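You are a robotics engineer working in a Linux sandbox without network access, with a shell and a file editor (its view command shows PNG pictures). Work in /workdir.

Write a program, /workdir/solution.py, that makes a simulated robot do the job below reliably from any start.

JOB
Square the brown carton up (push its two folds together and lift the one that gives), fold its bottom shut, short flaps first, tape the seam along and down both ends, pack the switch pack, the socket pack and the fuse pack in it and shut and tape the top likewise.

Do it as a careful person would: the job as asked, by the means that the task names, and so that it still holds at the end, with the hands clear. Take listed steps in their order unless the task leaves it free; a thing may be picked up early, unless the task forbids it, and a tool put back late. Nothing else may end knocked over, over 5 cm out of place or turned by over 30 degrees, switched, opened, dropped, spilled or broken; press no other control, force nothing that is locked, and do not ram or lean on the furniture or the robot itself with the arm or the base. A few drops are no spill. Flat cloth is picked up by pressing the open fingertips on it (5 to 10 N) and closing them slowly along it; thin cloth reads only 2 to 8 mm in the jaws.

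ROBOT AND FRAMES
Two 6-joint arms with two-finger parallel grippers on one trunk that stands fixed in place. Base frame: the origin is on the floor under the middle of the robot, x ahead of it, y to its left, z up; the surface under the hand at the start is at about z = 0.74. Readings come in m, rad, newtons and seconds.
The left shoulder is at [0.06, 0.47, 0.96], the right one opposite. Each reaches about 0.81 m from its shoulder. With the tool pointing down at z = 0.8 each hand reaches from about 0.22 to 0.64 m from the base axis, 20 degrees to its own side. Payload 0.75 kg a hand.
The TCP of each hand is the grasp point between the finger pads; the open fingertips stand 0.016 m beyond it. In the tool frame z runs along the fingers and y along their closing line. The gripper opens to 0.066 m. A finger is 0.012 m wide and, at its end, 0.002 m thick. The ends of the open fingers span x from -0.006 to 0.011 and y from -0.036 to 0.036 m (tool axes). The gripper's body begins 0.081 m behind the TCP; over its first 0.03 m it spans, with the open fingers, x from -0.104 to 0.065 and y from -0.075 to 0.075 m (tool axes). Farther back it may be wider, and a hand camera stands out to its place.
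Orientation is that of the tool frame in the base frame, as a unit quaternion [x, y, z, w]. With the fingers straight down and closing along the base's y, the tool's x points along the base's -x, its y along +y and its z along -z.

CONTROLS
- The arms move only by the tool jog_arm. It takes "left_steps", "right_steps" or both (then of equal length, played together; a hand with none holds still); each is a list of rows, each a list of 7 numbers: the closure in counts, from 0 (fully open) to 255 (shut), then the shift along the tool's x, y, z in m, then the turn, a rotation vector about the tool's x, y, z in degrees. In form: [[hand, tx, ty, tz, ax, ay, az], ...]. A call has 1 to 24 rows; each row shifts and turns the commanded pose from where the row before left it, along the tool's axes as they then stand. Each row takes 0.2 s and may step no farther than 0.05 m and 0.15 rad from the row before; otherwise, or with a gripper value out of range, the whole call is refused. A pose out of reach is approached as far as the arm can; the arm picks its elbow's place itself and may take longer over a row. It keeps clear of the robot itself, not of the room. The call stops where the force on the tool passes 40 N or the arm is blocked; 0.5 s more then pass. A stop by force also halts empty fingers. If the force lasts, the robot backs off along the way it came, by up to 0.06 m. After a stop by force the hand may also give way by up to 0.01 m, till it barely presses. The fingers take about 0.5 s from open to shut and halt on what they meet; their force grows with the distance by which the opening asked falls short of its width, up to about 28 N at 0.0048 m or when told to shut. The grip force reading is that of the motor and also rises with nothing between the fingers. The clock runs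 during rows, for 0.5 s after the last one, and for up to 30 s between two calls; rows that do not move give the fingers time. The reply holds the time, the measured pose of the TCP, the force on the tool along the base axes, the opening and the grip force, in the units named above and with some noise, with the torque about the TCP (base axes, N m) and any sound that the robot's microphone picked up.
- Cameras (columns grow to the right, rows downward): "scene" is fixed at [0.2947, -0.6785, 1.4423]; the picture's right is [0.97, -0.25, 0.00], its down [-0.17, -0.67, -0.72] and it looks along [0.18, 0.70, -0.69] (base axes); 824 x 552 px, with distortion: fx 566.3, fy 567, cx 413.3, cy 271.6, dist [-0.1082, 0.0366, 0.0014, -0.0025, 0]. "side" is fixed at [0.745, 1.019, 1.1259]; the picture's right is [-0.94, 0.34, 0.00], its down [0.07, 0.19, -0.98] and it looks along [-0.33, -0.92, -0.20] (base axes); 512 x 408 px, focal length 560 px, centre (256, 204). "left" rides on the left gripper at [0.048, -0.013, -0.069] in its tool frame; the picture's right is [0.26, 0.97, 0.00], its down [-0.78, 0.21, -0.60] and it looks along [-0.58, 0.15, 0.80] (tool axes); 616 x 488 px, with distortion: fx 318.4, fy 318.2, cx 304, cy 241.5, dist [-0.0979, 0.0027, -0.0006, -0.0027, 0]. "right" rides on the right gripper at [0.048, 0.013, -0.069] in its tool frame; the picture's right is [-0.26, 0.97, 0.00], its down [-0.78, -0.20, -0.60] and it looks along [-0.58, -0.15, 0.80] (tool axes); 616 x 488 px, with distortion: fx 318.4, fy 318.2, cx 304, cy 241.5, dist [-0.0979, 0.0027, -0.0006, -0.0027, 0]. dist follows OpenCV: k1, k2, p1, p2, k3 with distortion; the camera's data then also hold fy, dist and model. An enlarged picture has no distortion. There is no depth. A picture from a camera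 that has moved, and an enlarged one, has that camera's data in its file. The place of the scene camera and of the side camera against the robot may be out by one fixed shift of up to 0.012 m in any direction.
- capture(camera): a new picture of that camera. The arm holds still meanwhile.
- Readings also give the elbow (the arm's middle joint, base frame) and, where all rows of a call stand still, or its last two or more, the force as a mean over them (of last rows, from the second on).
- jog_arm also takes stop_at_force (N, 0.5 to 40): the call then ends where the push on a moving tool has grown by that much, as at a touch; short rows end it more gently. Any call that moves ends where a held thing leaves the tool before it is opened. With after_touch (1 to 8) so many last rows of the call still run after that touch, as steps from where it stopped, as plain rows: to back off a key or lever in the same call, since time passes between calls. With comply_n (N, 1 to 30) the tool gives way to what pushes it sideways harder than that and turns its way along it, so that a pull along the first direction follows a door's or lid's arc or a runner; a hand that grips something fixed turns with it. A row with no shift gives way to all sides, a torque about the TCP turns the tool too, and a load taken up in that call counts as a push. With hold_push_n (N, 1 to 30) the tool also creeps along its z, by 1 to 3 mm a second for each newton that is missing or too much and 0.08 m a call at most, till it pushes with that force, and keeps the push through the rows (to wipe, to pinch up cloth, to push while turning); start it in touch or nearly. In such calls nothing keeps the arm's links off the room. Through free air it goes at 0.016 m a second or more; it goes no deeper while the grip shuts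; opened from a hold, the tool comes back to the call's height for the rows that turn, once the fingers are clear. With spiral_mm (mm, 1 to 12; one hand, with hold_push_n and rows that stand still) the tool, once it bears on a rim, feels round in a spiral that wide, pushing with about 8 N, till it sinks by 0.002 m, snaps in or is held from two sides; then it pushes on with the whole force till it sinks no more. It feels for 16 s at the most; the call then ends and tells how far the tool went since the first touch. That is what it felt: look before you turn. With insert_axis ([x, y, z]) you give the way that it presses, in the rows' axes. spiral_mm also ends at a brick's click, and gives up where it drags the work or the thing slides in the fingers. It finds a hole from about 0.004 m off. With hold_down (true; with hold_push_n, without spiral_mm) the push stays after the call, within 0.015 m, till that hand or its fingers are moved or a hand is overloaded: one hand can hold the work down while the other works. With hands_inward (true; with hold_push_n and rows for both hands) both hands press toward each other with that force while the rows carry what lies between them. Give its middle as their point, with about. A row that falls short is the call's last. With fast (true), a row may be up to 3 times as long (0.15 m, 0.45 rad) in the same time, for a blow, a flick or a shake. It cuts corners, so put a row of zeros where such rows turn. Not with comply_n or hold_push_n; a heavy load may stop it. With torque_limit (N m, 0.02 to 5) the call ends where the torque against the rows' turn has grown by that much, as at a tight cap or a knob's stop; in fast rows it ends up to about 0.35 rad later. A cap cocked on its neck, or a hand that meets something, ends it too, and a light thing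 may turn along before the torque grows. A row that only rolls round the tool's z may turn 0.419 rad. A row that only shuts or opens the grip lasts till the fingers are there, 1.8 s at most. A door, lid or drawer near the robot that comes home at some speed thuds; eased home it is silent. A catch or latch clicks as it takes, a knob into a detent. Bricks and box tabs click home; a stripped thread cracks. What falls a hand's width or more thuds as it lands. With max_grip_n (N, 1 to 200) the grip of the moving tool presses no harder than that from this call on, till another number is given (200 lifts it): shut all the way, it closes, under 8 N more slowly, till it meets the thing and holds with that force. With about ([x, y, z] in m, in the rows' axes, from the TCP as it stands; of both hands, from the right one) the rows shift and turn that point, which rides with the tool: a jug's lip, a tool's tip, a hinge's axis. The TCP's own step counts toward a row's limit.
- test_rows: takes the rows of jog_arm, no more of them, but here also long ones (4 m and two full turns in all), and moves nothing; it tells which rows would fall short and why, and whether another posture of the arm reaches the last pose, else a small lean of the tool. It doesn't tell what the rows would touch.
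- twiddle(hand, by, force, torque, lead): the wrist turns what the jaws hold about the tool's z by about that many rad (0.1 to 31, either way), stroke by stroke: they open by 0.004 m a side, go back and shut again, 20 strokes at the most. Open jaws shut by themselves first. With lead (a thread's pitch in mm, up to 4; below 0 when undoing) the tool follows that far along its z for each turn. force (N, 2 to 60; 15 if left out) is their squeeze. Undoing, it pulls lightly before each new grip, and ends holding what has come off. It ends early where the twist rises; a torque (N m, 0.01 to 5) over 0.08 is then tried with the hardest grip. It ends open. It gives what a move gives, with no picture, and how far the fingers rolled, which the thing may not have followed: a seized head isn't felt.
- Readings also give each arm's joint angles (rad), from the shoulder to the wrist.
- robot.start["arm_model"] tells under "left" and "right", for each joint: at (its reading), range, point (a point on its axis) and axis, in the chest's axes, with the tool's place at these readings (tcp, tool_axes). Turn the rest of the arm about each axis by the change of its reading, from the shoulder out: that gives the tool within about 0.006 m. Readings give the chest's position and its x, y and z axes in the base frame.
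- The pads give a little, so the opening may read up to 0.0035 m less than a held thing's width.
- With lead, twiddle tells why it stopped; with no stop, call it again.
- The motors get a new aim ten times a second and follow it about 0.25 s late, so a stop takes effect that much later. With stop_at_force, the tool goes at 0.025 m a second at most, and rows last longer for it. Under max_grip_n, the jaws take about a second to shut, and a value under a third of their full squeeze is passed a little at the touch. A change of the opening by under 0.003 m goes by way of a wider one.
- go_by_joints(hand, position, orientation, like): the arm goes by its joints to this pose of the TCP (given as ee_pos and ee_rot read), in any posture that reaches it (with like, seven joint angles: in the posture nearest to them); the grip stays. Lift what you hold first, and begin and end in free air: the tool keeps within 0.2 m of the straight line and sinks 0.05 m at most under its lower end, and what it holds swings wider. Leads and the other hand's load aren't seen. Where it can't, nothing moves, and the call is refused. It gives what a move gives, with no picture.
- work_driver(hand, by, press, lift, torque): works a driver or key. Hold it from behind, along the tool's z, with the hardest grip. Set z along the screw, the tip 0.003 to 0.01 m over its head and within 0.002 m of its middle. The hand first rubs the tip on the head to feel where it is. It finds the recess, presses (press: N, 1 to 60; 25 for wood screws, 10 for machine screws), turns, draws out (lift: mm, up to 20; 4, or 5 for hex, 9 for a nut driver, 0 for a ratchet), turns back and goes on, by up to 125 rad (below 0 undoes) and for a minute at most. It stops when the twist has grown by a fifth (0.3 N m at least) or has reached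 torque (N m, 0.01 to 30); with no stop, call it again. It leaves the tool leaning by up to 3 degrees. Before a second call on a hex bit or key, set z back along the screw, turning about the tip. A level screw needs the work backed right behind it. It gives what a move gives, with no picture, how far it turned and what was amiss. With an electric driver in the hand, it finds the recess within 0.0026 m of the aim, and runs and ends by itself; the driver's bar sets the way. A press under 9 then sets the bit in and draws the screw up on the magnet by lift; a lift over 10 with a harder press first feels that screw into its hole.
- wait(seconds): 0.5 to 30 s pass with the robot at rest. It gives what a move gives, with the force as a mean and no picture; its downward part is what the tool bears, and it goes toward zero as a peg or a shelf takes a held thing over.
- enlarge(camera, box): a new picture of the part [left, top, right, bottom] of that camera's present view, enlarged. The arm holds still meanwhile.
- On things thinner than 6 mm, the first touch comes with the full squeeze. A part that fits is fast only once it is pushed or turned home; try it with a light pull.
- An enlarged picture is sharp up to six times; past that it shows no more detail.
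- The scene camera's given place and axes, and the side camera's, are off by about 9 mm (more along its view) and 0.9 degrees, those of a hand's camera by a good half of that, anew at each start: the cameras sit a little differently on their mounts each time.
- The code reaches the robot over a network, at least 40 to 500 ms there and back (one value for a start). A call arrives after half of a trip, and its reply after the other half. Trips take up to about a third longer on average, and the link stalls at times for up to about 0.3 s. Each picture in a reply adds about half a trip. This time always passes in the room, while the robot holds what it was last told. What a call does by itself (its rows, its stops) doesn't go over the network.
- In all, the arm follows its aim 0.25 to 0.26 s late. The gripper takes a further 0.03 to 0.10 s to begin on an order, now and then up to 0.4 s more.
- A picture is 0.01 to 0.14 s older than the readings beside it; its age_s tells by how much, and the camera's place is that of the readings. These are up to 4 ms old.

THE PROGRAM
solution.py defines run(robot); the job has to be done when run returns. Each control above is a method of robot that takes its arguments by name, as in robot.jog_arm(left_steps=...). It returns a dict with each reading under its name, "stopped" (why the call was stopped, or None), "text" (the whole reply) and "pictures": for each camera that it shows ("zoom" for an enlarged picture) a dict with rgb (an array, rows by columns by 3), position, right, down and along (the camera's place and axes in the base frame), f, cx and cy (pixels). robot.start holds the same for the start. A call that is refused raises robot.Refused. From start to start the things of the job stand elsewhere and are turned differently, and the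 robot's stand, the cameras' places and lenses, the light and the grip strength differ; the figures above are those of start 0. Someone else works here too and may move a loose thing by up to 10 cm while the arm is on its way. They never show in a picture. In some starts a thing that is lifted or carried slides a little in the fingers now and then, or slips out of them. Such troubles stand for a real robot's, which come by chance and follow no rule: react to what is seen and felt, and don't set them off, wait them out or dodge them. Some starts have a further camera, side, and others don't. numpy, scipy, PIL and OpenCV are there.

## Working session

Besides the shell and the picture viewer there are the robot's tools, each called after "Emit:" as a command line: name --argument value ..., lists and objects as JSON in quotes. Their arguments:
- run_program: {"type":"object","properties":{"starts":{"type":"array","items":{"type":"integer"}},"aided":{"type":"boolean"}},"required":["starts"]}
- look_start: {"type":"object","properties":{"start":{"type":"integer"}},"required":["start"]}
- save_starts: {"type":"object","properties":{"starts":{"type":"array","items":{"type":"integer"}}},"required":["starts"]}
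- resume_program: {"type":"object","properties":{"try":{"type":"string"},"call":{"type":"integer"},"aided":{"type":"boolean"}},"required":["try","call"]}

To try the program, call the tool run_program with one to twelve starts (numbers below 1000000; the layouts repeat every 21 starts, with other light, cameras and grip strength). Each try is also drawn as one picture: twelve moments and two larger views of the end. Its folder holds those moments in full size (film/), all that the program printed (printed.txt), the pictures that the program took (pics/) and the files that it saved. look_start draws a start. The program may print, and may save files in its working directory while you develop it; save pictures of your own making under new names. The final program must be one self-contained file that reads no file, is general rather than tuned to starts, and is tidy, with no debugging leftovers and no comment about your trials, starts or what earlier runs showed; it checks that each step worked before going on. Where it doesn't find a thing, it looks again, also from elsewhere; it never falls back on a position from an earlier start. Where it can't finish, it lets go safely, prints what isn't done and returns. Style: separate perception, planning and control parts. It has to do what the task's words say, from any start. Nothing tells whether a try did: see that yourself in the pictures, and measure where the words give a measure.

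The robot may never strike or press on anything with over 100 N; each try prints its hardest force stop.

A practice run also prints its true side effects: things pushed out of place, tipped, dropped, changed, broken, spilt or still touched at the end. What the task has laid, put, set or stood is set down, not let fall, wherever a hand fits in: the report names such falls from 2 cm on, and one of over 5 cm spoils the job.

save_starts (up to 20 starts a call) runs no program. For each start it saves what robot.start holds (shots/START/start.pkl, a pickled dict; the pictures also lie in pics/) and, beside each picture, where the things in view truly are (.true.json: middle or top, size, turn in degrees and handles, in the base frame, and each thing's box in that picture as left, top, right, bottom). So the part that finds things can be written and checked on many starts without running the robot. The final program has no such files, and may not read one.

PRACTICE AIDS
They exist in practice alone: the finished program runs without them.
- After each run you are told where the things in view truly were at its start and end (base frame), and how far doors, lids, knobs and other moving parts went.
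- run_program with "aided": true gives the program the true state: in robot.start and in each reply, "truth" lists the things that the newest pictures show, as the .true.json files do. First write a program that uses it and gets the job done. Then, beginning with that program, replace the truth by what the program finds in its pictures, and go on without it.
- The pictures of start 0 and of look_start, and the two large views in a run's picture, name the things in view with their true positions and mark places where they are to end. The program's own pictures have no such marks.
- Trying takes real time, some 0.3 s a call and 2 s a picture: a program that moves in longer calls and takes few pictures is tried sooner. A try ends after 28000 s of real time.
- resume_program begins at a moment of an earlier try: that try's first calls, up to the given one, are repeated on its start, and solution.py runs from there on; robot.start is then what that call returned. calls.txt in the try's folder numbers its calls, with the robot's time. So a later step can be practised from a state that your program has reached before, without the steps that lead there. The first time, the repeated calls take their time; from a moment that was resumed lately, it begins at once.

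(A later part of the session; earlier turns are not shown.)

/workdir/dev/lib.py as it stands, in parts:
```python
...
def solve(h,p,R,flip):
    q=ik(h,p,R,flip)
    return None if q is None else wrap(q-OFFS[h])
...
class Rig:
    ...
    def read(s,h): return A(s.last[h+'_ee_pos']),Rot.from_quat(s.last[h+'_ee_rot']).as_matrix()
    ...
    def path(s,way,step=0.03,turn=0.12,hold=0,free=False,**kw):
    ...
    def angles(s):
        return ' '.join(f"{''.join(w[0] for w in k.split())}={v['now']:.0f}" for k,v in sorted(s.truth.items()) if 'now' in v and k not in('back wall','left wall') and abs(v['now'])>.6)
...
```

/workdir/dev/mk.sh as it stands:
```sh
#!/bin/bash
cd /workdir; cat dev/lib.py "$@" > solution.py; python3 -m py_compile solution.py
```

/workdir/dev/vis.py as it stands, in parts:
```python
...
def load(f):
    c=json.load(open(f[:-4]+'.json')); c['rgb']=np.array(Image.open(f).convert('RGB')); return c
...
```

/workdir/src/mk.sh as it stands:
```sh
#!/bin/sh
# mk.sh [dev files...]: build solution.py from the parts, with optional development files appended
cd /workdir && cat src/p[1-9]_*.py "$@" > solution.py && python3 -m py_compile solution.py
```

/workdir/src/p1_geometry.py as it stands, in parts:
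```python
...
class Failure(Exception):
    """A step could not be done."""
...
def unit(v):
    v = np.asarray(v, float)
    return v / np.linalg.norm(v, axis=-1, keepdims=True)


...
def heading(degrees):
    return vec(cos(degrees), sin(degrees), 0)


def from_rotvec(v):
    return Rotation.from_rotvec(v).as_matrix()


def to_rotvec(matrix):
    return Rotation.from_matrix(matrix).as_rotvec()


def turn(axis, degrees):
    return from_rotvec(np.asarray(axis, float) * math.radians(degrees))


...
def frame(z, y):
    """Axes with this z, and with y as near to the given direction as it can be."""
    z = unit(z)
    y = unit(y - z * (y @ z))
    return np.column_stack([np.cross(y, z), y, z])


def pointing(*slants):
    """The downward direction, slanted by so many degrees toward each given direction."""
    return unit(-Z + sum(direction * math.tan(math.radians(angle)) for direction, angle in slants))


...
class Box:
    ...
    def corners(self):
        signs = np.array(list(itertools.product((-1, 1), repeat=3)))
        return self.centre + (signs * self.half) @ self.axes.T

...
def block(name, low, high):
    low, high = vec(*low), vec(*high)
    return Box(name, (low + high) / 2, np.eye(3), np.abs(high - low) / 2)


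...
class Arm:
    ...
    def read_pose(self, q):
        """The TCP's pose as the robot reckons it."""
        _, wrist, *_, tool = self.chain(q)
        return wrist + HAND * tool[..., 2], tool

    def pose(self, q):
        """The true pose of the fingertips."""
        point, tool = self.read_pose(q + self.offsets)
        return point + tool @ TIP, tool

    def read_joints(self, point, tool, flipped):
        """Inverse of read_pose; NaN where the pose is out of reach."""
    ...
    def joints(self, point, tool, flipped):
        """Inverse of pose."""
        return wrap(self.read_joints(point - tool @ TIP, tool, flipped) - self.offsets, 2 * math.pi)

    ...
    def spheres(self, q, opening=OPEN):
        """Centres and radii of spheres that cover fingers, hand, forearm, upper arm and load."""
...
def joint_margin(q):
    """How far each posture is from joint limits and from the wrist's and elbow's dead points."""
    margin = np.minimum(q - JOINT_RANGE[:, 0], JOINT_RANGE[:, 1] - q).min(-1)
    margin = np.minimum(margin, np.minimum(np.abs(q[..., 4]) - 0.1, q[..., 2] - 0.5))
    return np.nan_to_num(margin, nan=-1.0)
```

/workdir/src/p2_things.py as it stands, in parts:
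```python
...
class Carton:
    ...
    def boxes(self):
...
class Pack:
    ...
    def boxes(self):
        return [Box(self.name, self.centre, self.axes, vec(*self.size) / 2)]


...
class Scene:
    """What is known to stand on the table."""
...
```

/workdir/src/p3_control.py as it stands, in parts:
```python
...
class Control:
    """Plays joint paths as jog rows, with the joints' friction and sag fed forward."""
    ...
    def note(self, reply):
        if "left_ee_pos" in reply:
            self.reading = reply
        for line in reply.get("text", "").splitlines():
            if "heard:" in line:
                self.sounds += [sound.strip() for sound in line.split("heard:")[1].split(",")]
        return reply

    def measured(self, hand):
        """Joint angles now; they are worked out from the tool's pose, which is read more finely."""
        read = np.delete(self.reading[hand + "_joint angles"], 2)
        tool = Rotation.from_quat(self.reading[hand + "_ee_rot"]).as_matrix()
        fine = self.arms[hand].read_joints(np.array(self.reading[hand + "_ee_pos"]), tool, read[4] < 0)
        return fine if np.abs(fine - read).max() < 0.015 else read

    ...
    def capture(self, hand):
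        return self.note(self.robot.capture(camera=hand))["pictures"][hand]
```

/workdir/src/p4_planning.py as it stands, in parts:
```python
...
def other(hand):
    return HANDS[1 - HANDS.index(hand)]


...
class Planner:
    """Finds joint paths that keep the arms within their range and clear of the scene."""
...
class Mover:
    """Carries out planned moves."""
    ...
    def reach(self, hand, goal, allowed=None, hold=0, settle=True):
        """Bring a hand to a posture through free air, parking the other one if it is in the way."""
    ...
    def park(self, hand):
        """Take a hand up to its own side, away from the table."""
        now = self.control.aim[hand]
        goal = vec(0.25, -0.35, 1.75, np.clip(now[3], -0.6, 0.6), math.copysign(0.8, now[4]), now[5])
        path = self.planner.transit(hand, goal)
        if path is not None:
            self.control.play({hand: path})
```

View /workdir/v/a.png

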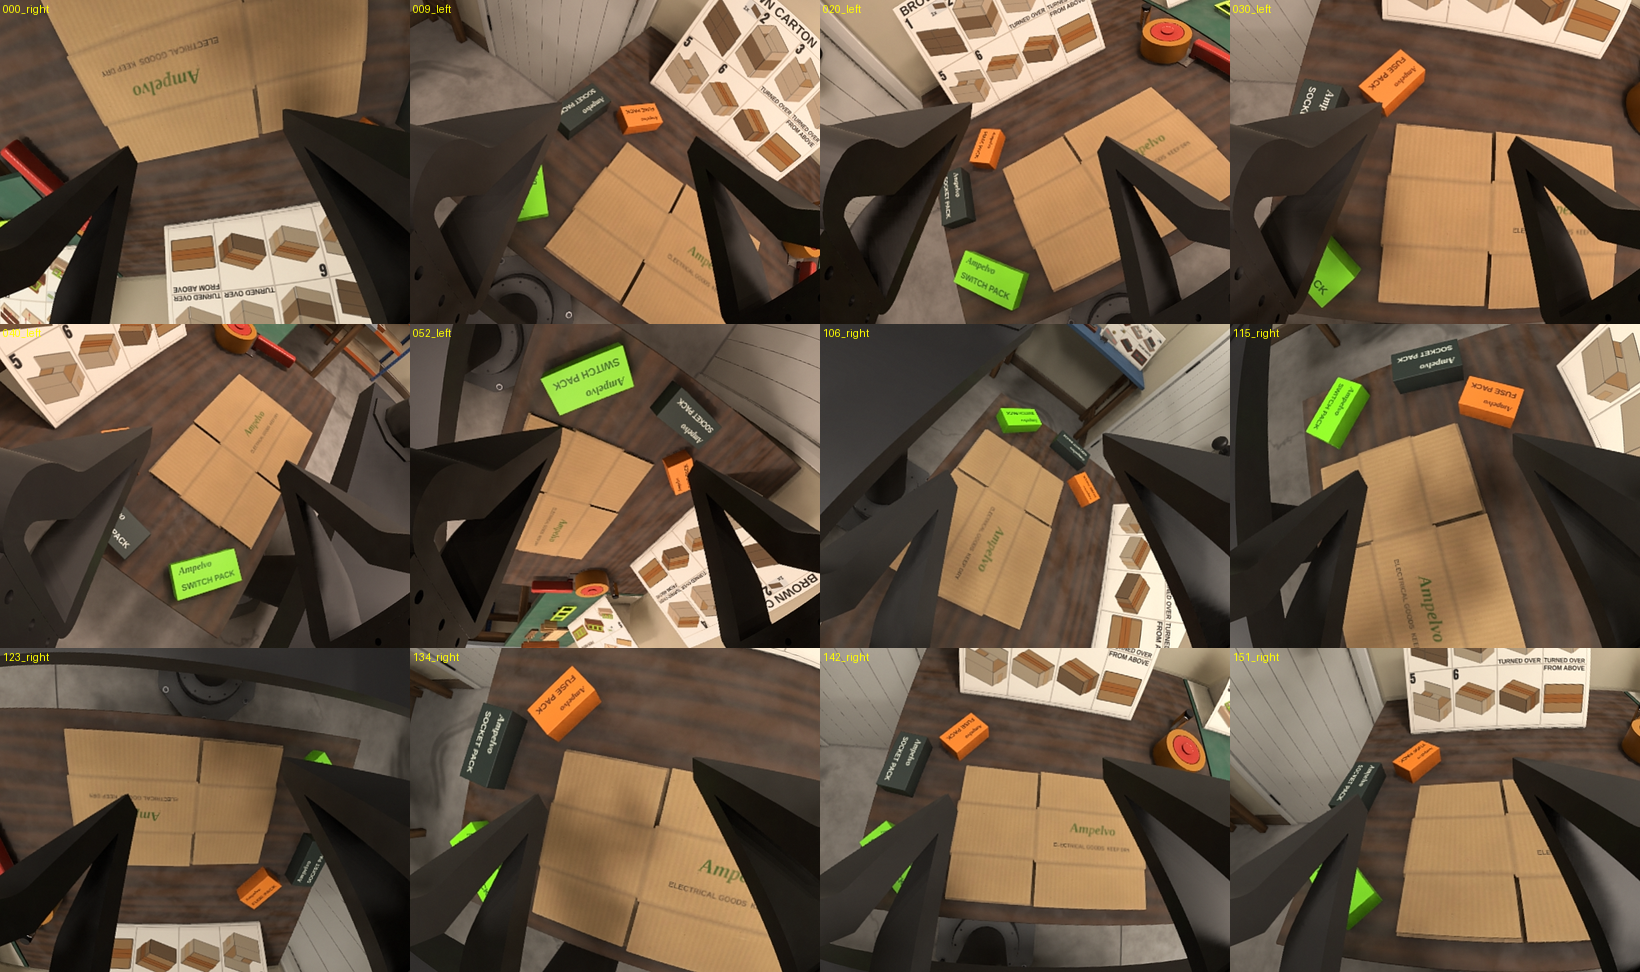

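```bash
cd /workdir && cat > dev/design.py <<'E'
import glob
exec(''.join(open(f).read() for f in sorted(glob.glob('/workdir/src/p[1-4]_*.py'))))
np.set_printoptions(precision=3,suppress=True,linewidth=200)
rng=np.random.default_rng(2)
arms={h:Arm(h) for h in HANDS}
MOUNT={'left':(vec(.048,-.013,-.069),frame(vec(-.58,.15,.8),vec(-.78,.21,-.6))),'right':(vec(.048,.013,-.069),frame(vec(-.58,-.15,.8),vec(-.78,-.2,-.6)))}
P=np.array([[rng.uniform(.25,.65),rng.uniform(-.45,.25),.745] for _ in range(16)]+[[.68+.12*t,rng.uniform(-.25,.2),.76+.22*t] for t in rng.uniform(0,1,10)])
def cam(h,q,x):
    p,R=arms[h].read_pose(q+x[:6]); return p+R@(MOUNT[h][0]+x[9:]),R@from_rotvec(x[6:9])@MOUNT[h][1]
def proj(c,P):
    d=(P-c[0])@c[1]; return 318*d[:,:2]/d[:,2:],d[:,2]
def vis(c,P):
    uv,z=proj(c,P); return (z>.05)&(np.abs(uv[:,0])<290)&(uv[:,1]>-230)&((uv[:,1]<-50)|((np.abs(uv[:,0])<100)&(uv[:,1]<230)))
def info(h,q):
    x=np.zeros(12); c=cam(h,q,x); uv,z=proj(c,P); v=vis(c,P)
    J=np.zeros((len(P),2,24)); k=12*HANDS.index(h)
    for i in range(12): e=np.zeros(12); e[i]=1e-5; J[:,:,k+i]=(proj(cam(h,q,e),P)[0]-uv)/1e-5
    K=np.stack([(proj(c,P+1e-5*e)[0]-uv)/1e-5 for e in np.eye(3)],-1)
    J*=v[:,None,None]/1.5; K*=v[:,None,None]/1.5
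    return np.einsum('nai,naj->ij',J,J),np.einsum('nai,naj->nij',J,K),np.einsum('nai,naj->nij',K,K)
work=[]
for h in HANDS:
    while sum(w[0]==h for w in work)<40:
        p=vec(rng.uniform(.28,.55),rng.uniform(-.2,.2) if h=='left' else rng.uniform(-.45,0),rng.uniform(.75,.9)); R=frame(pointing((heading(rng.uniform(0,360)),rng.uniform(0,50))),rng.normal(size=3))
        q=arms[h].joints(p,R,rng.random()<.4)
        if joint_margin(q)>.05:
            J=np.zeros((3,24))
            for i in range(6): e=np.zeros(6); e[i]=1e-5; J[:,12*HANDS.index(h)+i]=(arms[h].pose(q+e)[0]-p)/1e-5
            work.append((h,J))
W=sum(J.T@J for _,J in work)/len(work)
prior=np.diag(np.tile(np.r_[[.05]*6,[.006]*3,[.004]*3],2)**-2.)
def crit(I):
    A,B,C=[sum(i[k] for i in I) for k in range(3)]
    H=A+prior-np.einsum('nij,njk,nlk->il',B,np.linalg.inv(C+np.eye(3)),B)
    return np.sqrt(np.trace(np.linalg.solve(H,W)))*1000
T={'left':[(.42,.17),(.58,.12),(.45,-.05),(.55,-.02),(.5,.05),(.4,.05),(.5,-.1),(.5,.1)],'right':[(.45,-.42),(.55,-.33),(.4,-.2),(.55,-.15),(.5,-.25),(.45,-.1),(.5,-.3),(.5,-.15)]}
C=[]
for h in HANDS:
    sg=1 if h=='left' else -1; a=arms[h]
    for t in T[h]:
        c=[]
        while len(c)<60:
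            pos=vec(rng.uniform(.2,.5),sg*rng.uniform(.02,.45),rng.uniform(1.0,1.2)); d=unit(vec(*t,.74)-pos)
            if d[2]>-.62 or not .3<np.linalg.norm(vec(*t,.74)-pos)<.5: continue
            M=frame(d,rng.normal(size=3))@turn(X,-15); R=M@MOUNT[h][1].T; p=pos-R@MOUNT[h][0]
            q=a.read_joints(p,R,rng.random()<.4)
            if not joint_margin(q)>.2 or abs(q[4])<.35 or q[1]<-1.1: continue
            s,r=a.spheres(q)
            if (s[:,2]-r).min()<.925 or (s[:,0]+r).max()>.58 or (sg*s[:,1]-r).min()<-.06 or (s[:,0]-r)[:-4].min()<.05: continue
            c.append((h,q,info(h,q)))
        C.append(c)
pick=[c[0] for c in C]
def travel(pick):
    tot=0;orders={}
    for h in HANDS:
        qs=[p[1] for p in pick if p[0]==h]; cur=vec(.9,.2,1.35,0,1.6,.9); o=[]
        while qs:
            k=int(np.argmin([np.abs((q-cur)*vec(3,3,2,1,1,1)).max() for q in qs])); tot+=np.abs((qs[k]-cur)*vec(3,3,2,1,1,1)).max(); cur=qs.pop(k); o.append(cur)
        orders[h]=o
    return tot,orders
print(crit([p[2] for p in pick]),travel(pick)[0])
for it in range(3):
    for k,c in enumerate(C):
        pick[k]=min(c,key=lambda x:(lambda pk:crit([p[2] for p in pk])+.006*travel(pk)[0])(pick[:k]+[x]+pick[k+1:]))
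    print(crit([p[2] for p in pick]),travel(pick)[0])
for h,o in travel(pick)[1].items():
    print(h)
    for q in o: print('  ',np.round(q,2).tolist(),arms[h].pose(q)[0])
E
time python3 dev/design.py
```

```text
2.8001473322077644 30.407622644275524
1.2300297302566698 30.51758942093783
1.1520313731263137 26.68101324954997
1.1381357541852983 27.211350211298853
left
   [0.98, 0.21, 1.71, 0.06, 0.7, 0.44] [0.338 0.042 0.95 ]
   [1.07, 0.31, 1.73, -0.96, 1.09, -0.72] [0.416 0.146 0.95 ]
   [0.69, 0.6, 0.96, 0.1, 1.83, 0.34] [0.405 0.16  0.969]
   [0.73, 0.56, 0.76, 0.4, 1.69, 0.68] [0.393 0.059 1.062]
   [0.18, 0.27, 1.29, 0.52, 1.68, -0.55] [0.449 0.291 1.052]
   [-0.28, 0.15, 1.93, 1.02, 1.55, 0.06] [0.411 0.379 1.003]
   [-0.01, 0.01, 2.05, -2.33, -1.43, 2.46] [0.345 0.318 0.974]
   [0.91, 0.62, 0.8, 2.78, -1.47, 1.74] [0.47  0.064 1.022]
right
   [0.78, 0.22, 1.46, 0.11, 1.36, 0.47] [ 0.36  -0.142  0.993]
   [1.09, 0.4, 1.48, -0.61, 1.69, 0.55] [ 0.341 -0.19   0.961]
   [1.11, 0.19, 1.92, -0.84, 1.3, -0.51] [ 0.356 -0.224  0.943]
   [1.2, 0.31, 1.11, -0.61, 1.77, -2.16] [ 0.332 -0.113  1.095]
   [1.05, 0.76, 0.88, -0.85, 1.96, -1.43] [ 0.417 -0.146  0.992]
   [0.41, 0.41, 0.94, -0.43, 1.99, -1.66] [ 0.479 -0.382  1.084]
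   [-0.04, 0.1, 1.55, 0.58, 1.58, -0.42] [ 0.435 -0.367  1.049]
   [-0.24, 0.05, 1.86, -2.14, -1.45, -2.33] [ 0.437 -0.374  1.042]
real	0m8.880s
user	0m8.269s
sys	0m0.684s
```

```bash
cd /workdir && cat > src/p5_views.py <<'E'


# ======================================================================================
# Perception: pictures and calibration
# ======================================================================================

# Postures from which the hands' cameras see the whole table, with every joint at varied angles.
SURVEY = {"left": [[0.98, 0.21, 1.71, 0.06, 0.7, 0.44], [1.07, 0.31, 1.73, -0.96, 1.09, -0.72],
                   [0.69, 0.6, 0.96, 0.1, 1.83, 0.34], [0.73, 0.56, 0.76, 0.4, 1.69, 0.68],
                   [0.18, 0.27, 1.29, 0.52, 1.68, -0.55], [-0.28, 0.15, 1.93, 1.02, 1.55, 0.06],
                   [-0.01, 0.01, 2.05, -2.33, -1.43, 2.46], [0.91, 0.62, 0.8, 2.78, -1.47, 1.74]],
          "right": [[0.78, 0.22, 1.46, 0.11, 1.36, 0.47], [1.09, 0.4, 1.48, -0.61, 1.69, 0.55],
                    [1.11, 0.19, 1.92, -0.84, 1.3, -0.51], [1.2, 0.31, 1.11, -0.61, 1.77, -2.16],
                    [1.05, 0.76, 0.88, -0.85, 1.96, -1.43], [0.41, 0.41, 0.94, -0.43, 1.99, -1.66],
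                    [-0.04, 0.1, 1.55, 0.58, 1.58, -0.42], [-0.24, 0.05, 1.86, -2.14, -1.45, -2.33]]}


def camera_pose(picture):
    return np.array(picture["position"]), np.column_stack([picture[key] for key in ("right", "down", "along")])


def given_mount(reading, hand):
    """The place of a hand's camera in the tool's frame, as the robot gives it."""
    position, axes = camera_pose(reading["pictures"][hand])
    tool = Rotation.from_quat(reading[hand + "_ee_rot"]).as_matrix()
    return tool.T @ (position - reading[hand + "_ee_pos"]), from_rotvec(to_rotvec(tool.T @ axes))


class View:
    """A picture from a hand's camera, freed of distortion. `free` is false where it shows the robot."""

    def __init__(self, picture, hand, mount, arms, postures, openings):
        self.arms, self.hand, self.postures, self.openings = arms, hand, dict(postures), dict(openings)
        self.f, self.middle = picture["f"], vec(picture["cx"], picture["cy"])
        pinhole = np.array([[self.f, 0, self.middle[0]], [0, self.f, self.middle[1]], [0, 0, 1]])
        lens = pinhole + np.diag([0, picture.get("fy", self.f) - self.f, 0])
        self.rgb = cv2.undistort(np.ascontiguousarray(picture["rgb"][..., :3]), lens,
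                                 np.array(picture.get("dist", [0.0] * 5)), None, pinhole)
        position, axes = camera_pose(picture)
        tool = from_rotvec(to_rotvec(axes)) @ mount[1].T
        fine = arms[hand].read_joints(position - tool @ mount[0], tool, postures[hand][4] < 0)
        if np.abs(fine - postures[hand]).max() < 0.015:
            self.postures[hand] = fine
        self.place()

    def place(self):
        """Work out the camera's pose and the robot's outline from the arms' present calibration."""
        arm = self.arms[self.hand]
        point, tool = arm.read_pose(self.postures[self.hand] + arm.offsets)
        self.position, self.axes = point + tool @ arm.camera[0], tool @ arm.camera[1]
        height, width = self.rgb.shape[:2]
        rays = unit(self.rays(np.mgrid[1.5:height:4, 1.5:width:4][::-1].transpose(1, 2, 0)))
        hidden = np.zeros(rays.shape[:2], bool)
        for hand, own in self.arms.items():
            centres, radii = own.spheres(self.postures[hand], self.openings[hand])
            keep = np.ones(len(radii), bool)
            keep[FINGERS + len(BODY_SPHERES):FINGERS + len(BODY_SPHERES) + len(own.held)] = False
            if hand == self.hand:
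                keep[FINGERS:] = False
            else:
                radii = radii + 0.015
            centres, radii = centres[keep] - self.position, radii[keep]
            tangent = np.sqrt(np.maximum((centres ** 2).sum(1) - radii ** 2, 1e-6))
            hidden |= (rays @ centres.T > tangent).any(-1)
        hidden = ndimage.binary_dilation(hidden, iterations=2)
        self.free = cv2.resize((~hidden).astype(np.uint8), (width, height), interpolation=cv2.INTER_NEAREST) > 0

    def rays(self, pixels):
        flat = (pixels - self.middle) / self.f
        return np.concatenate([flat, np.ones_like(flat[..., :1])], -1) @ self.axes.T

    def project(self, points):
        """Pixels of points; those behind the camera land far outside the picture."""
        local = (points - self.position) @ self.axes
        return self.middle + self.f * local[..., :2] / np.maximum(local[..., 2:], 0.005)

    def sample(self, image, pixels):
        """An image's values at pixels (rows by columns by 2), 0 outside of it."""
        return cv2.remap(image, np.clip(pixels, -9, 9999).astype(np.float32), None, cv2.INTER_LINEAR)


def match_views(views):
    """Pairs of features: the indices of the two views, and the two rays in their cameras' axes."""
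    sift, features, pairs = cv2.SIFT_create(1200, contrastThreshold=0.015), [], []
    for view in views:
        free = ndimage.binary_erosion(view.free, iterations=4).astype(np.uint8)
        keys, codes = sift.detectAndCompute(cv2.cvtColor(view.rgb, cv2.COLOR_RGB2GRAY), free)
        if len(keys) < 20:
            features.append(None)
            continue
        flat = (np.array([key.pt for key in keys]) - 0.25 - view.middle) / view.f
        features.append((np.c_[flat, np.ones(len(flat))], np.sqrt(codes / codes.sum(1, keepdims=True))))
    for i, j in itertools.combinations([k for k, own in enumerate(features) if own is not None], 2):
        likeness = features[i][1] @ features[j][1].T
        best = likeness.argmax(1)
        second, first = np.sqrt(np.maximum(2 - 2 * np.partition(likeness, -2, axis=1)[:, -2:], 1e-9)).T
        good = (first < 0.78 * second) & (likeness.argmax(0)[best] == np.arange(len(best)))
        if good.sum() < 12:
            continue
        a, b = features[i][0][good], features[j][0][best[good]]
        _, agree = cv2.findEssentialMat(a[:, :2], b[:, :2], np.eye(3), cv2.RANSAC, 0.999, 1.2 / views[i].f)
        if agree is not None and np.count_nonzero(agree) >= 12:
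            chosen = np.random.default_rng(0).permutation(np.flatnonzero(agree))[:60]
            pairs += [(i, j, a[k], b[k]) for k in chosen]
    if len(pairs) < 100:
        raise Failure("the pictures have too little in common to calibrate the arms")
    return [np.array(column) for column in zip(*pairs)]


def calibrate(views, mounts):
    """Fit the joints' offsets and the cameras' mounts so that the rays of matched features meet.

    Returns the points where they meet, and by how many pixels they typically miss each other.
    """
    first, second, rays_a, rays_b = match_views(views)
    arms = views[0].arms
    spread = np.tile(np.r_[[0.05] * 6, [0.006] * 3, [0.004] * 3], 2)

    def geometry(values):
        positions, axes = np.zeros((len(views), 3)), np.zeros((len(views), 3, 3))
        for hand, own in zip(HANDS, values.reshape(2, -1)):
            arm, index = arms[hand], [k for k, view in enumerate(views) if view.hand == hand]
            arm.offsets, arm.camera = own[:6], (mounts[hand][0] + own[9:], from_rotvec(own[6:9]) @ mounts[hand][1])
            point, tool = arm.read_pose(np.array([views[k].postures[hand] for k in index]) + arm.offsets)
            positions[index], axes[index] = point + tool @ arm.camera[0], tool @ arm.camera[1]
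        return (positions[first], positions[second] - positions[first],
                np.einsum("nij,nj->ni", axes[first], rays_a), np.einsum("nij,nj->ni", axes[second], rays_b))

    def misses(values):
        _, base, a, b = geometry(values)
        across_a, across_b = np.cross(base, a), np.cross(base, b)
        return views[0].f * (across_a * b).sum(1) / np.sqrt((across_a ** 2 + across_b ** 2).sum(1))

    values = np.zeros(len(spread))
    for scale in (12, 3, 1):
        def residuals(trial):
            miss = misses(trial)
            return np.r_[np.sign(miss) * scale * np.sqrt(np.log1p((miss / scale) ** 2)), 2 * trial / spread]
        values = least_squares(residuals, values, x_scale=spread, max_nfev=20).x
    miss = np.abs(misses(values))
    origin, base, a, b = geometry(values)
    for view in views:
        view.place()
    normal = np.cross(a, b)
    depth = (np.cross(base, b) * normal).sum(1) / np.maximum((normal ** 2).sum(1), 1e-9)
    sound = (miss < 1) & (depth > 0.1) & (np.linalg.norm(normal, axis=1) > 0.15)
    return (origin + depth[:, None] * a)[sound], float(np.median(miss))
E
cat > dev/d1.py <<'E'


import pickle
def run(robot):
    c = Control(robot); scene = Scene(); pl = Planner(c, scene); mv = Mover(c, pl)
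    scene.fixtures = [block("unseen", (0.2, -0.8, 0.7), (1, 0.6, 0.86)), block("unseen", (0.66, -0.8, 0.7), (1, 0.6, 1.2))]
    mounts = {h: given_mount(robot.start, h) for h in HANDS}
    for h in HANDS: c.arms[h].camera = mounts[h]
    raw = []; truth = {}
    def keep(pic, h, r):
        raw.append((pic, h, {k: c.measured(k) for k in HANDS}, dict(c.opening)))
        t = r.get('truth')
        for x in (t['things'] if isinstance(t, dict) else t): truth[x['name']] = x
    for h in HANDS: keep(robot.start['pictures'][h], h, robot.start)
    for h in HANDS:
        mv.park(other(h))
        for q in SURVEY[h]:
            mv.reach(h, np.array(q), hold=2, settle=False)
            r = robot.capture(camera=h); c.note(r); keep(r['pictures'][h], h, r)
    r = robot.capture(camera='scene')
    for x in (r['truth']['things'] if isinstance(r['truth'], dict) else r['truth']): truth[x['name']] = x
    for p, *_ in raw: p['rgb'] = cv2.imencode('.png', p['rgb'])[1]
    pickle.dump((raw, mounts, truth), open('survey.pkl', 'wb'))
E
src/mk.sh dev/d1.py
```

```text
(no output)
```

Emit:
run_program --starts '[19]' --aided true

```text
start 19: the program ran to its end; ended at 104 s after 43 calls; force stops 0; side effects: none; picture: runs/057_start19/film.png
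truly, at the start (base frame, m): brown carton middle [0.363, -0.089, 0.742], turned -87.0 degrees; switch pack middle [0.452, 0.159, 0.757], turned -175.0 degrees; brown carton inside top [0.318, -0.091, 0.818], turned -87.0 degrees; socket pack middle [0.61, 0.132, 0.759], turned 118.0 degrees; fuse pack middle [0.63, -0.096, 0.757], turned 72.0 degrees; brown carton back wall middle [0.371, -0.238, 0.751], turned to 178.0 degrees (shut 90.0, open 0.0); brown carton right wall middle [0.373, -0.274, 0.744], turned to 2.0 degrees (shut 90.0, open 0.0); brown carton back bottom flap middle [0.282, -0.243, 0.751], turned to 0.0 degrees (shut 90.0, open 0.0); brown carton back top flap middle [0.46, -0.234, 0.751], turned to 0.0 degrees (shut 90.0, open 0.0); brown carton right bottom flap middle [0.288, -0.278, 0.744], turned to -0.0 degrees (shut 90.0, open 0.0); brown carton right top flap middle [0.458, -0.269, 0.744], turned to -0.0 degrees (shut 90.0, open 0.0); brown carton left wall middle [0.361, -0.054, 0.748], turned to 2.0 degrees (shut 90.0, open 0.0); brown carton front bottom flap middle [0.274, -0.094, 0.742], turned to 0.0 degrees (shut 90.0, open 0.0); brown carton front top flap middle [0.452, -0.084, 0.742], turned to 0.0 degrees (shut 90.0, open 0.0); brown carton left bottom flap middle [0.276, -0.058, 0.748], turned to 0.0 degrees (shut 90.0, open 0.0); brown carton left top flap middle [0.446, -0.049, 0.748], turned to 0.0 degrees (shut 90.0, open 0.0)
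truly, at the end (base frame, m): brown carton middle [0.363, -0.089, 0.742], turned -87.0 degrees; switch pack middle [0.452, 0.159, 0.757], turned -175.0 degrees; brown carton inside top [0.318, -0.091, 0.818], turned -87.0 degrees; socket pack middle [0.61, 0.132, 0.759], turned 118.0 degrees; fuse pack middle [0.63, -0.096, 0.757], turned 72.0 degrees; red tape gun middle [0.581, -0.407, 0.769], turned 1.0 degrees; brown carton right top flap middle [0.458, -0.269, 0.744], turned to -0.0 degrees (shut 90.0, open 0.0); brown carton right wall middle [0.373, -0.274, 0.744], turned to 2.0 degrees (shut 90.0, open 0.0); brown carton back top flap middle [0.46, -0.234, 0.751], turned to 0.0 degrees (shut 90.0, open 0.0); brown carton back wall middle [0.371, -0.238, 0.751], turned to 178.0 degrees (shut 90.0, open 0.0); brown carton right bottom flap middle [0.288, -0.278, 0.744], turned to -0.0 degrees (shut 90.0, open 0.0); brown carton back bottom flap middle [0.282, -0.243, 0.751], turned to 0.0 degrees (shut 90.0, open 0.0); brown carton front top flap middle [0.452, -0.084, 0.742], turned to 0.0 degrees (shut 90.0, open 0.0)
truly, parts that move: brown carton back wall turns from 90 (shut) to 0 (open) degrees: 178 at the start, 178 to 178 on the way, 178 at the end; brown carton right wall turns from 90 (shut) to 0 (open) degrees: 2 at the start, 2 to 2 on the way, 2 at the end; brown carton back bottom flap turns from 90 (shut) to 0 (open) degrees: 0 at the start, 0 to 0 on the way, 0 at the end; brown carton back top flap turns from 90 (shut) to 0 (open) degrees: 0 at the start, 0 to 0 on the way, 0 at the end; brown carton right bottom flap turns from 90 (shut) to 0 (open) degrees: -0 at the start, -0 to -0 on the way, -0 at the end; brown carton right top flap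 turns from 90 (shut) to 0 (open) degrees: -0 at the start, -0 to -0 on the way, -0 at the end; brown carton left wall turns from 90 (shut) to 0 (open) degrees: 2 at the start, 2 to 2 on the way, 2 at the end; brown carton front bottom flap turns from 90 (shut) to 0 (open) degrees: 0 at the start, 0 to 0 on the way, 0 at the end
```

```bash
cd /workdir && cat > dev/off.py <<'E'
import glob,pickle,sys,time
exec(compile(''.join(open(f).read() for f in sorted(glob.glob('/workdir/src/p[1-9]_*.py'))),'prog','exec'))
np.set_printoptions(precision=3,suppress=True,linewidth=200)
def survey(run):
    raw,mounts,truth=pickle.load(open(f'/workdir/runs/{run}/survey.pkl','rb'))
    arms={h:Arm(h) for h in HANDS}
    for h in HANDS: arms[h].camera=mounts[h]
    views=[]
    for p,h,q,o in raw:
        p['rgb']=cv2.imdecode(p['rgb'],1); views.append(View(p,h,mounts[h],arms,q,o))
    return views,mounts,truth
def calibrated(run):
    import os
    views,mounts,truth=survey(run); f=f'/workdir/runs/{run}/cal2.pkl'; arms=views[0].arms
    if os.path.exists(f):
        pts,miss,c=pickle.load(open(f,'rb'))
        for h in HANDS: arms[h].offsets,arms[h].camera=c[h]
        for v in views: v.place()
    else:
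        pts,miss=calibrate(views,mounts); pickle.dump((pts,miss,{h:(arms[h].offsets,arms[h].camera) for h in HANDS}),open(f,'wb'))
    return views,pts,miss,truth
def sheet(ims,cols,w,name='a'):
    ims=[cv2.resize(i,(w,int(i.shape[0]*w/i.shape[1])),interpolation=cv2.INTER_AREA) for i in ims]
    ims=[i if i.ndim==3 else np.dstack([i]*3) for i in ims]
    ims+=[ims[0]*0]*(-len(ims)%cols)
    cv2.imwrite(f'/workdir/v/{name}.png',np.vstack([np.hstack(ims[i:i+cols]) for i in range(0,len(ims),cols)])[...,::-1])
E
cat > /tmp/t.py <<'E'
exec(open('/workdir/dev/off.py').read())
t=time.time(); views,pts,miss,truth=calibrated('057_start19'); print(time.time()-t,miss,len(pts))
for h in HANDS: print(np.degrees(views[0].arms[h].offsets),views[0].arms[h].camera[0])
z=pts[:,2]; print(np.median(z[np.abs(z-.745)<.015]))
ims=[]
for v in views:
    im=v.rgb.copy(); im[~v.free]=im[~v.free]*vec(1,1,0)+vec(0,0,110)
    for n in PACK_SIZES:
        t=truth[n]; b=Pack(n,*t['centre'][:2],t['yaw'],PACK_SIZES[n]).boxes()[0]
        for p in v.project(b.corners()): cv2.circle(im,tuple(np.clip(p,-99,999).astype(int)),2,(255,0,255),-1)
    ims.append(im)
sheet(ims,5,340)
E
python3 /tmp/t.py
```

```text
27.485220193862915 0.35034272498677743 3716
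[ 1.746  0.482 -0.093 -5.221  0.741  2.716] [ 0.048 -0.014 -0.073]
[-0.744 -0.247  0.197  2.508  1.529  0.147] [ 0.044  0.012 -0.073]
0.7517374748131966
```

View /workdir/v/a.png

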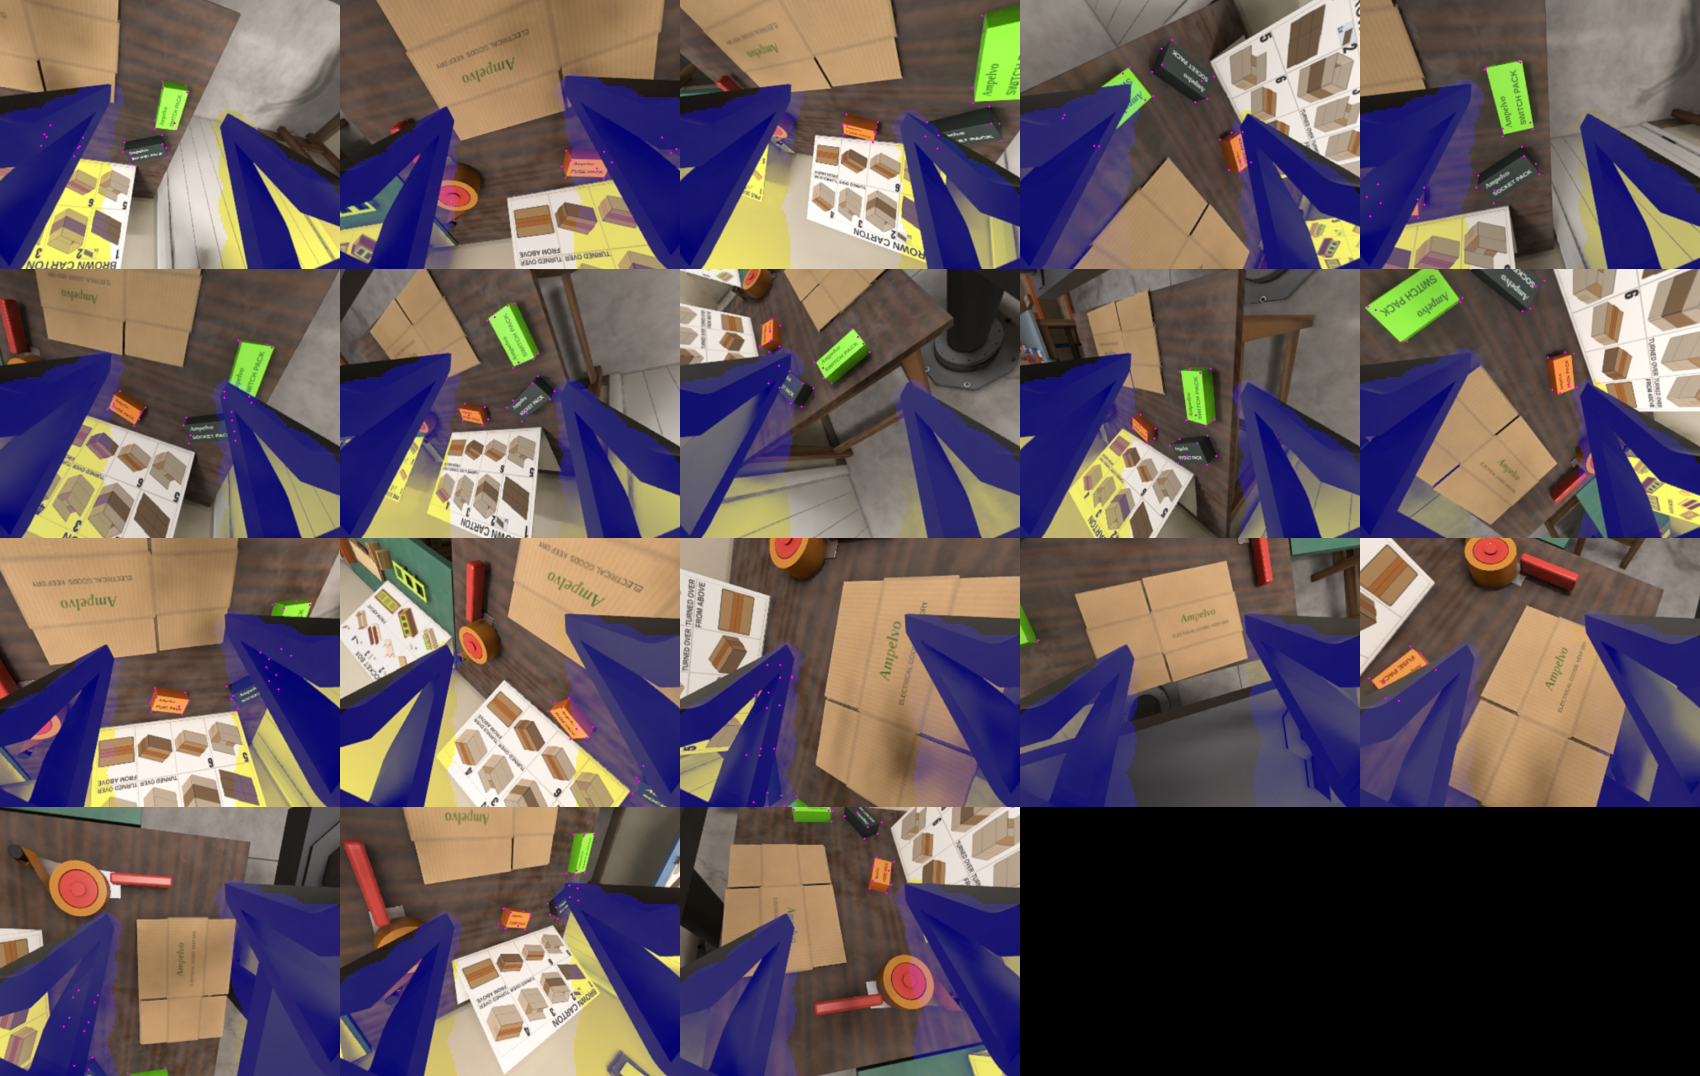

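```bash
cd /workdir && cat > /tmp/t.py <<'E'
exec(open('/workdir/dev/off.py').read())
from scipy.optimize import minimize
views,pts,miss,truth=calibrated('057_start19')
M={}
for h in HANDS:
    ims=np.array([v.rgb.max(2) for v in views if v.hand==h]); m=ndimage.binary_opening(np.percentile(ims,90,axis=0)<88,iterations=2); M[h]=m
def hull(h,x,op=.066):
    v=[v for v in views if v.hand==h][0]; cam=v.arms[h].camera; im=np.zeros((488,616),'u1')
    P=np.array([[a,y,z] for z,x0,x1,y0,y1 in ((.016,x[0],x[1],x[7],x[2]),(-.05,x[3],x[4],x[5],x[6])) for a in(x0,x1) for y in(y0,y1)])
    for s in(1,-1):
        l=((P+vec(0,op/2,0))*vec(1,s,1)-cam[0])@cam[1]; uv=v.middle+v.f*l[:,:2]/np.maximum(l[:,2:],.003)
        cv2.fillConvexPoly(im,cv2.convexHull(np.round(uv*16).astype(np.int32)),1,shift=4)
    return im>0
def cost(x): return sum(8*(M[h]&~(m:=hull(h,x))).sum()+(m&~M[h]).sum() for h in HANDS)
x=np.array([-.006,.011,.003,-.025,.025,0,.02,0]); r=minimize(cost,x,method='Powell',options=dict(direc=np.eye(8)*.003,xtol=1e-2)); print(r.x*1000,r.fun)
sheet([np.dstack([M[h]*255,hull(h,r.x)*255,M[h]*0]).astype('u1') for h in HANDS],2,500)
E
python3 /tmp/t.py
```

```text
[ -1.861   7.165  -0.141 -42.694  19.097  12.305  38.369   2.231] 36755
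```

View /workdir/v/a.png

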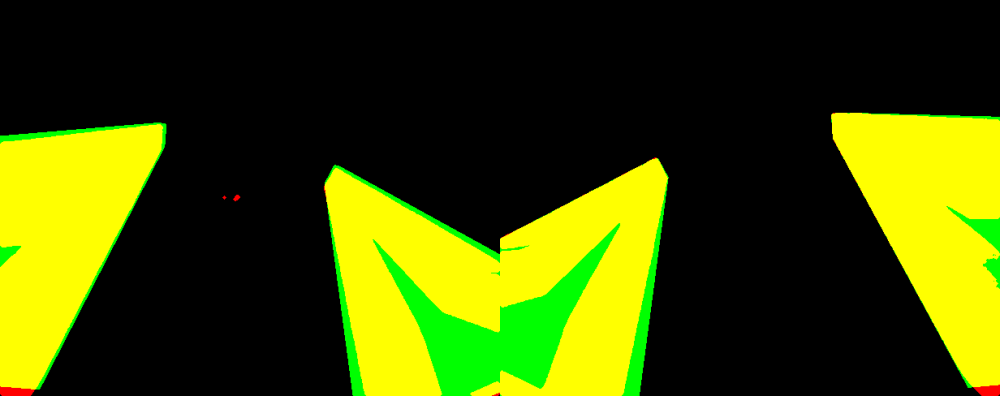

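Emit:
run_program --starts '[15,9]' --aided true

```text
start 15: the program ran to its end; ended at 100 s after 43 calls; force stops 0; side effects: none; picture: runs/058_start15/film.png
truly, at the start (base frame, m): brown carton middle [0.373, -0.151, 0.742], turned -87.0 degrees; switch pack middle [0.343, 0.049, 0.757], turned -156.0 degrees; brown carton inside top [0.328, -0.153, 0.818], turned -87.0 degrees; socket pack middle [0.6, 0.036, 0.759], turned 21.0 degrees; fuse pack middle [0.458, 0.089, 0.757], turned -103.0 degrees; brown carton back wall middle [0.382, -0.3, 0.751], turned to 178.0 degrees (shut 90.0, open 0.0); brown carton left wall middle [0.371, -0.116, 0.748], turned to 2.0 degrees (shut 90.0, open 0.0); brown carton front bottom flap middle [0.284, -0.156, 0.742], turned to 0.0 degrees (shut 90.0, open 0.0); brown carton back bottom flap middle [0.293, -0.305, 0.751], turned to 0.0 degrees (shut 90.0, open 0.0); brown carton left bottom flap middle [0.286, -0.12, 0.748], turned to 0.0 degrees (shut 90.0, open 0.0); brown carton front top flap middle [0.462, -0.145, 0.742], turned to 0.0 degrees (shut 90.0, open 0.0); brown carton left top flap middle [0.456, -0.111, 0.748], turned to 0.0 degrees (shut 90.0, open 0.0); brown carton back top flap middle [0.47, -0.295, 0.751], turned to 0.0 degrees (shut 90.0, open 0.0); red tape gun middle [0.503, -0.471, 0.769], turned 12.0 degrees
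truly, at the end (base frame, m): brown carton middle [0.373, -0.151, 0.742], turned -87.0 degrees; switch pack middle [0.343, 0.049, 0.757], turned -156.0 degrees; brown carton inside top [0.328, -0.153, 0.818], turned -87.0 degrees; socket pack middle [0.6, 0.036, 0.759], turned 21.0 degrees; fuse pack middle [0.458, 0.089, 0.757], turned -103.0 degrees; red tape gun middle [0.503, -0.471, 0.769], turned 12.0 degrees; brown carton back top flap middle [0.47, -0.295, 0.751], turned to 0.0 degrees (shut 90.0, open 0.0); brown carton back wall middle [0.382, -0.3, 0.751], turned to 178.0 degrees (shut 90.0, open 0.0); brown carton back bottom flap middle [0.293, -0.305, 0.751], turned to 0.0 degrees (shut 90.0, open 0.0); brown carton front top flap middle [0.462, -0.145, 0.742], turned to 0.0 degrees (shut 90.0, open 0.0); brown carton left top flap middle [0.456, -0.111, 0.748], turned to 0.0 degrees (shut 90.0, open 0.0); brown carton left wall middle [0.371, -0.116, 0.748], turned to 2.0 degrees (shut 90.0, open 0.0); brown carton front bottom flap middle [0.284, -0.156, 0.742], turned to 0.0 degrees (shut 90.0, open 0.0); brown carton left bottom flap middle [0.286, -0.12, 0.748], turned to 0.0 degrees (shut 90.0, open 0.0)
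truly, parts that move: brown carton back wall turns from 90 (shut) to 0 (open) degrees: 178 at the start, 178 to 178 on the way, 178 at the end; brown carton left wall turns from 90 (shut) to 0 (open) degrees: 2 at the start, 2 to 2 on the way, 2 at the end; brown carton front bottom flap turns from 90 (shut) to 0 (open) degrees: 0 at the start, 0 to 0 on the way, 0 at the end; brown carton back bottom flap turns from 90 (shut) to 0 (open) degrees: 0 at the start, 0 to 0 on the way, 0 at the end; brown carton left bottom flap turns from 90 (shut) to 0 (open) degrees: 0 at the start, 0 to 0 on the way, 0 at the end; brown carton front top flap turns from 90 (shut) to 0 (open) degrees: 0 at the start, 0 to 0 on the way, 0 at the end; brown carton left top flap turns from 90 (shut) to 0 (open) degrees: 0 at the start, 0 to 0 on the way, 0 at the end; brown carton back top flap turns from 90 (shut) to 0 (open) degrees: 0 at the start, 0 to 0 on the way, 0 at the end

start 9: the program ran to its end; ended at 105 s after 43 calls; force stops 0; side effects: none; picture: runs/058_start9/film.png
truly, at the start (base frame, m): brown carton middle [0.409, -0.151, 0.742], turned -84.0 degrees; switch pack middle [0.35, 0.055, 0.757], turned 62.0 degrees; brown carton inside top [0.365, -0.155, 0.818], turned -84.0 degrees; socket pack middle [0.497, 0.069, 0.759], turned 126.0 degrees; fuse pack middle [0.611, -0.133, 0.757], turned 96.0 degrees; brown carton back wall middle [0.424, -0.3, 0.751], turned to 178.0 degrees (shut 90.0, open 0.0); brown carton back bottom flap middle [0.336, -0.309, 0.751], turned to 0.0 degrees (shut 90.0, open 0.0); brown carton right wall middle [0.428, -0.335, 0.744], turned to 2.0 degrees (shut 90.0, open 0.0); brown carton right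 bottom flap middle [0.343, -0.344, 0.744], turned to -0.0 degrees (shut 90.0, open 0.0); brown carton back top flap middle [0.513, -0.291, 0.751], turned to 0.0 degrees (shut 90.0, open 0.0); brown carton right top flap middle [0.512, -0.327, 0.744], turned to -0.0 degrees (shut 90.0, open 0.0); brown carton left wall middle [0.406, -0.116, 0.748], turned to 2.0 degrees (shut 90.0, open 0.0); brown carton left bottom flap middle [0.321, -0.125, 0.748], turned to 0.0 degrees (shut 90.0, open 0.0); brown carton front bottom flap middle [0.321, -0.16, 0.742], turned to 0.0 degrees (shut 90.0, open 0.0); brown carton left top flap middle [0.49, -0.108, 0.748], turned to 0.0 degrees (shut 90.0, open 0.0); brown carton front top flap middle [0.498, -0.142, 0.742], turned to 0.0 degrees (shut 90.0, open 0.0)
truly, at the end (base frame, m): brown carton middle [0.409, -0.151, 0.742], turned -84.0 degrees; switch pack middle [0.35, 0.055, 0.757], turned 62.0 degrees; brown carton inside top [0.365, -0.155, 0.818], turned -84.0 degrees; socket pack middle [0.497, 0.069, 0.759], turned 126.0 degrees; fuse pack middle [0.611, -0.133, 0.757], turned 96.0 degrees; brown carton right wall middle [0.428, -0.335, 0.744], turned to 2.0 degrees (shut 90.0, open 0.0); brown carton back wall middle [0.424, -0.3, 0.751], turned to 178.0 degrees (shut 90.0, open 0.0); brown carton right bottom flap middle [0.343, -0.344, 0.744], turned to -0.0 degrees (shut 90.0, open 0.0); brown carton right top flap middle [0.512, -0.327, 0.744], turned to -0.0 degrees (shut 90.0, open 0.0); brown carton back bottom flap middle [0.336, -0.309, 0.751], turned to 0.0 degrees (shut 90.0, open 0.0); brown carton back top flap middle [0.513, -0.291, 0.751], turned to 0.0 degrees (shut 90.0, open 0.0); red tape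 gun middle [0.579, -0.457, 0.769], turned 3.0 degrees; brown carton front bottom flap middle [0.321, -0.16, 0.742], turned to 0.0 degrees (shut 90.0, open 0.0); brown carton front top flap middle [0.498, -0.142, 0.742], turned to 0.0 degrees (shut 90.0, open 0.0); brown carton left wall middle [0.406, -0.116, 0.748], turned to 2.0 degrees (shut 90.0, open 0.0); brown carton left bottom flap middle [0.321, -0.125, 0.748], turned to 0.0 degrees (shut 90.0, open 0.0)
truly, parts that move: brown carton back wall turns from 90 (shut) to 0 (open) degrees: 178 at the start, 178 to 178 on the way, 178 at the end; brown carton back bottom flap turns from 90 (shut) to 0 (open) degrees: 0 at the start, 0 to 0 on the way, 0 at the end; brown carton right wall turns from 90 (shut) to 0 (open) degrees: 2 at the start, 2 to 2 on the way, 2 at the end; brown carton right bottom flap turns from 90 (shut) to 0 (open) degrees: -0 at the start, -0 to -0 on the way, -0 at the end; brown carton back top flap turns from 90 (shut) to 0 (open) degrees: 0 at the start, 0 to 0 on the way, 0 at the end; brown carton right top flap turns from 90 (shut) to 0 (open) degrees: -0 at the start, -0 to -0 on the way, -0 at the end; brown carton left wall turns from 90 (shut) to 0 (open) degrees: 2 at the start, 2 to 2 on the way, 2 at the end; brown carton left bottom flap turns from 90 (shut) to 0 (open) degrees: 0 at the start, 0 to 0 on the way, 0 at the end
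```

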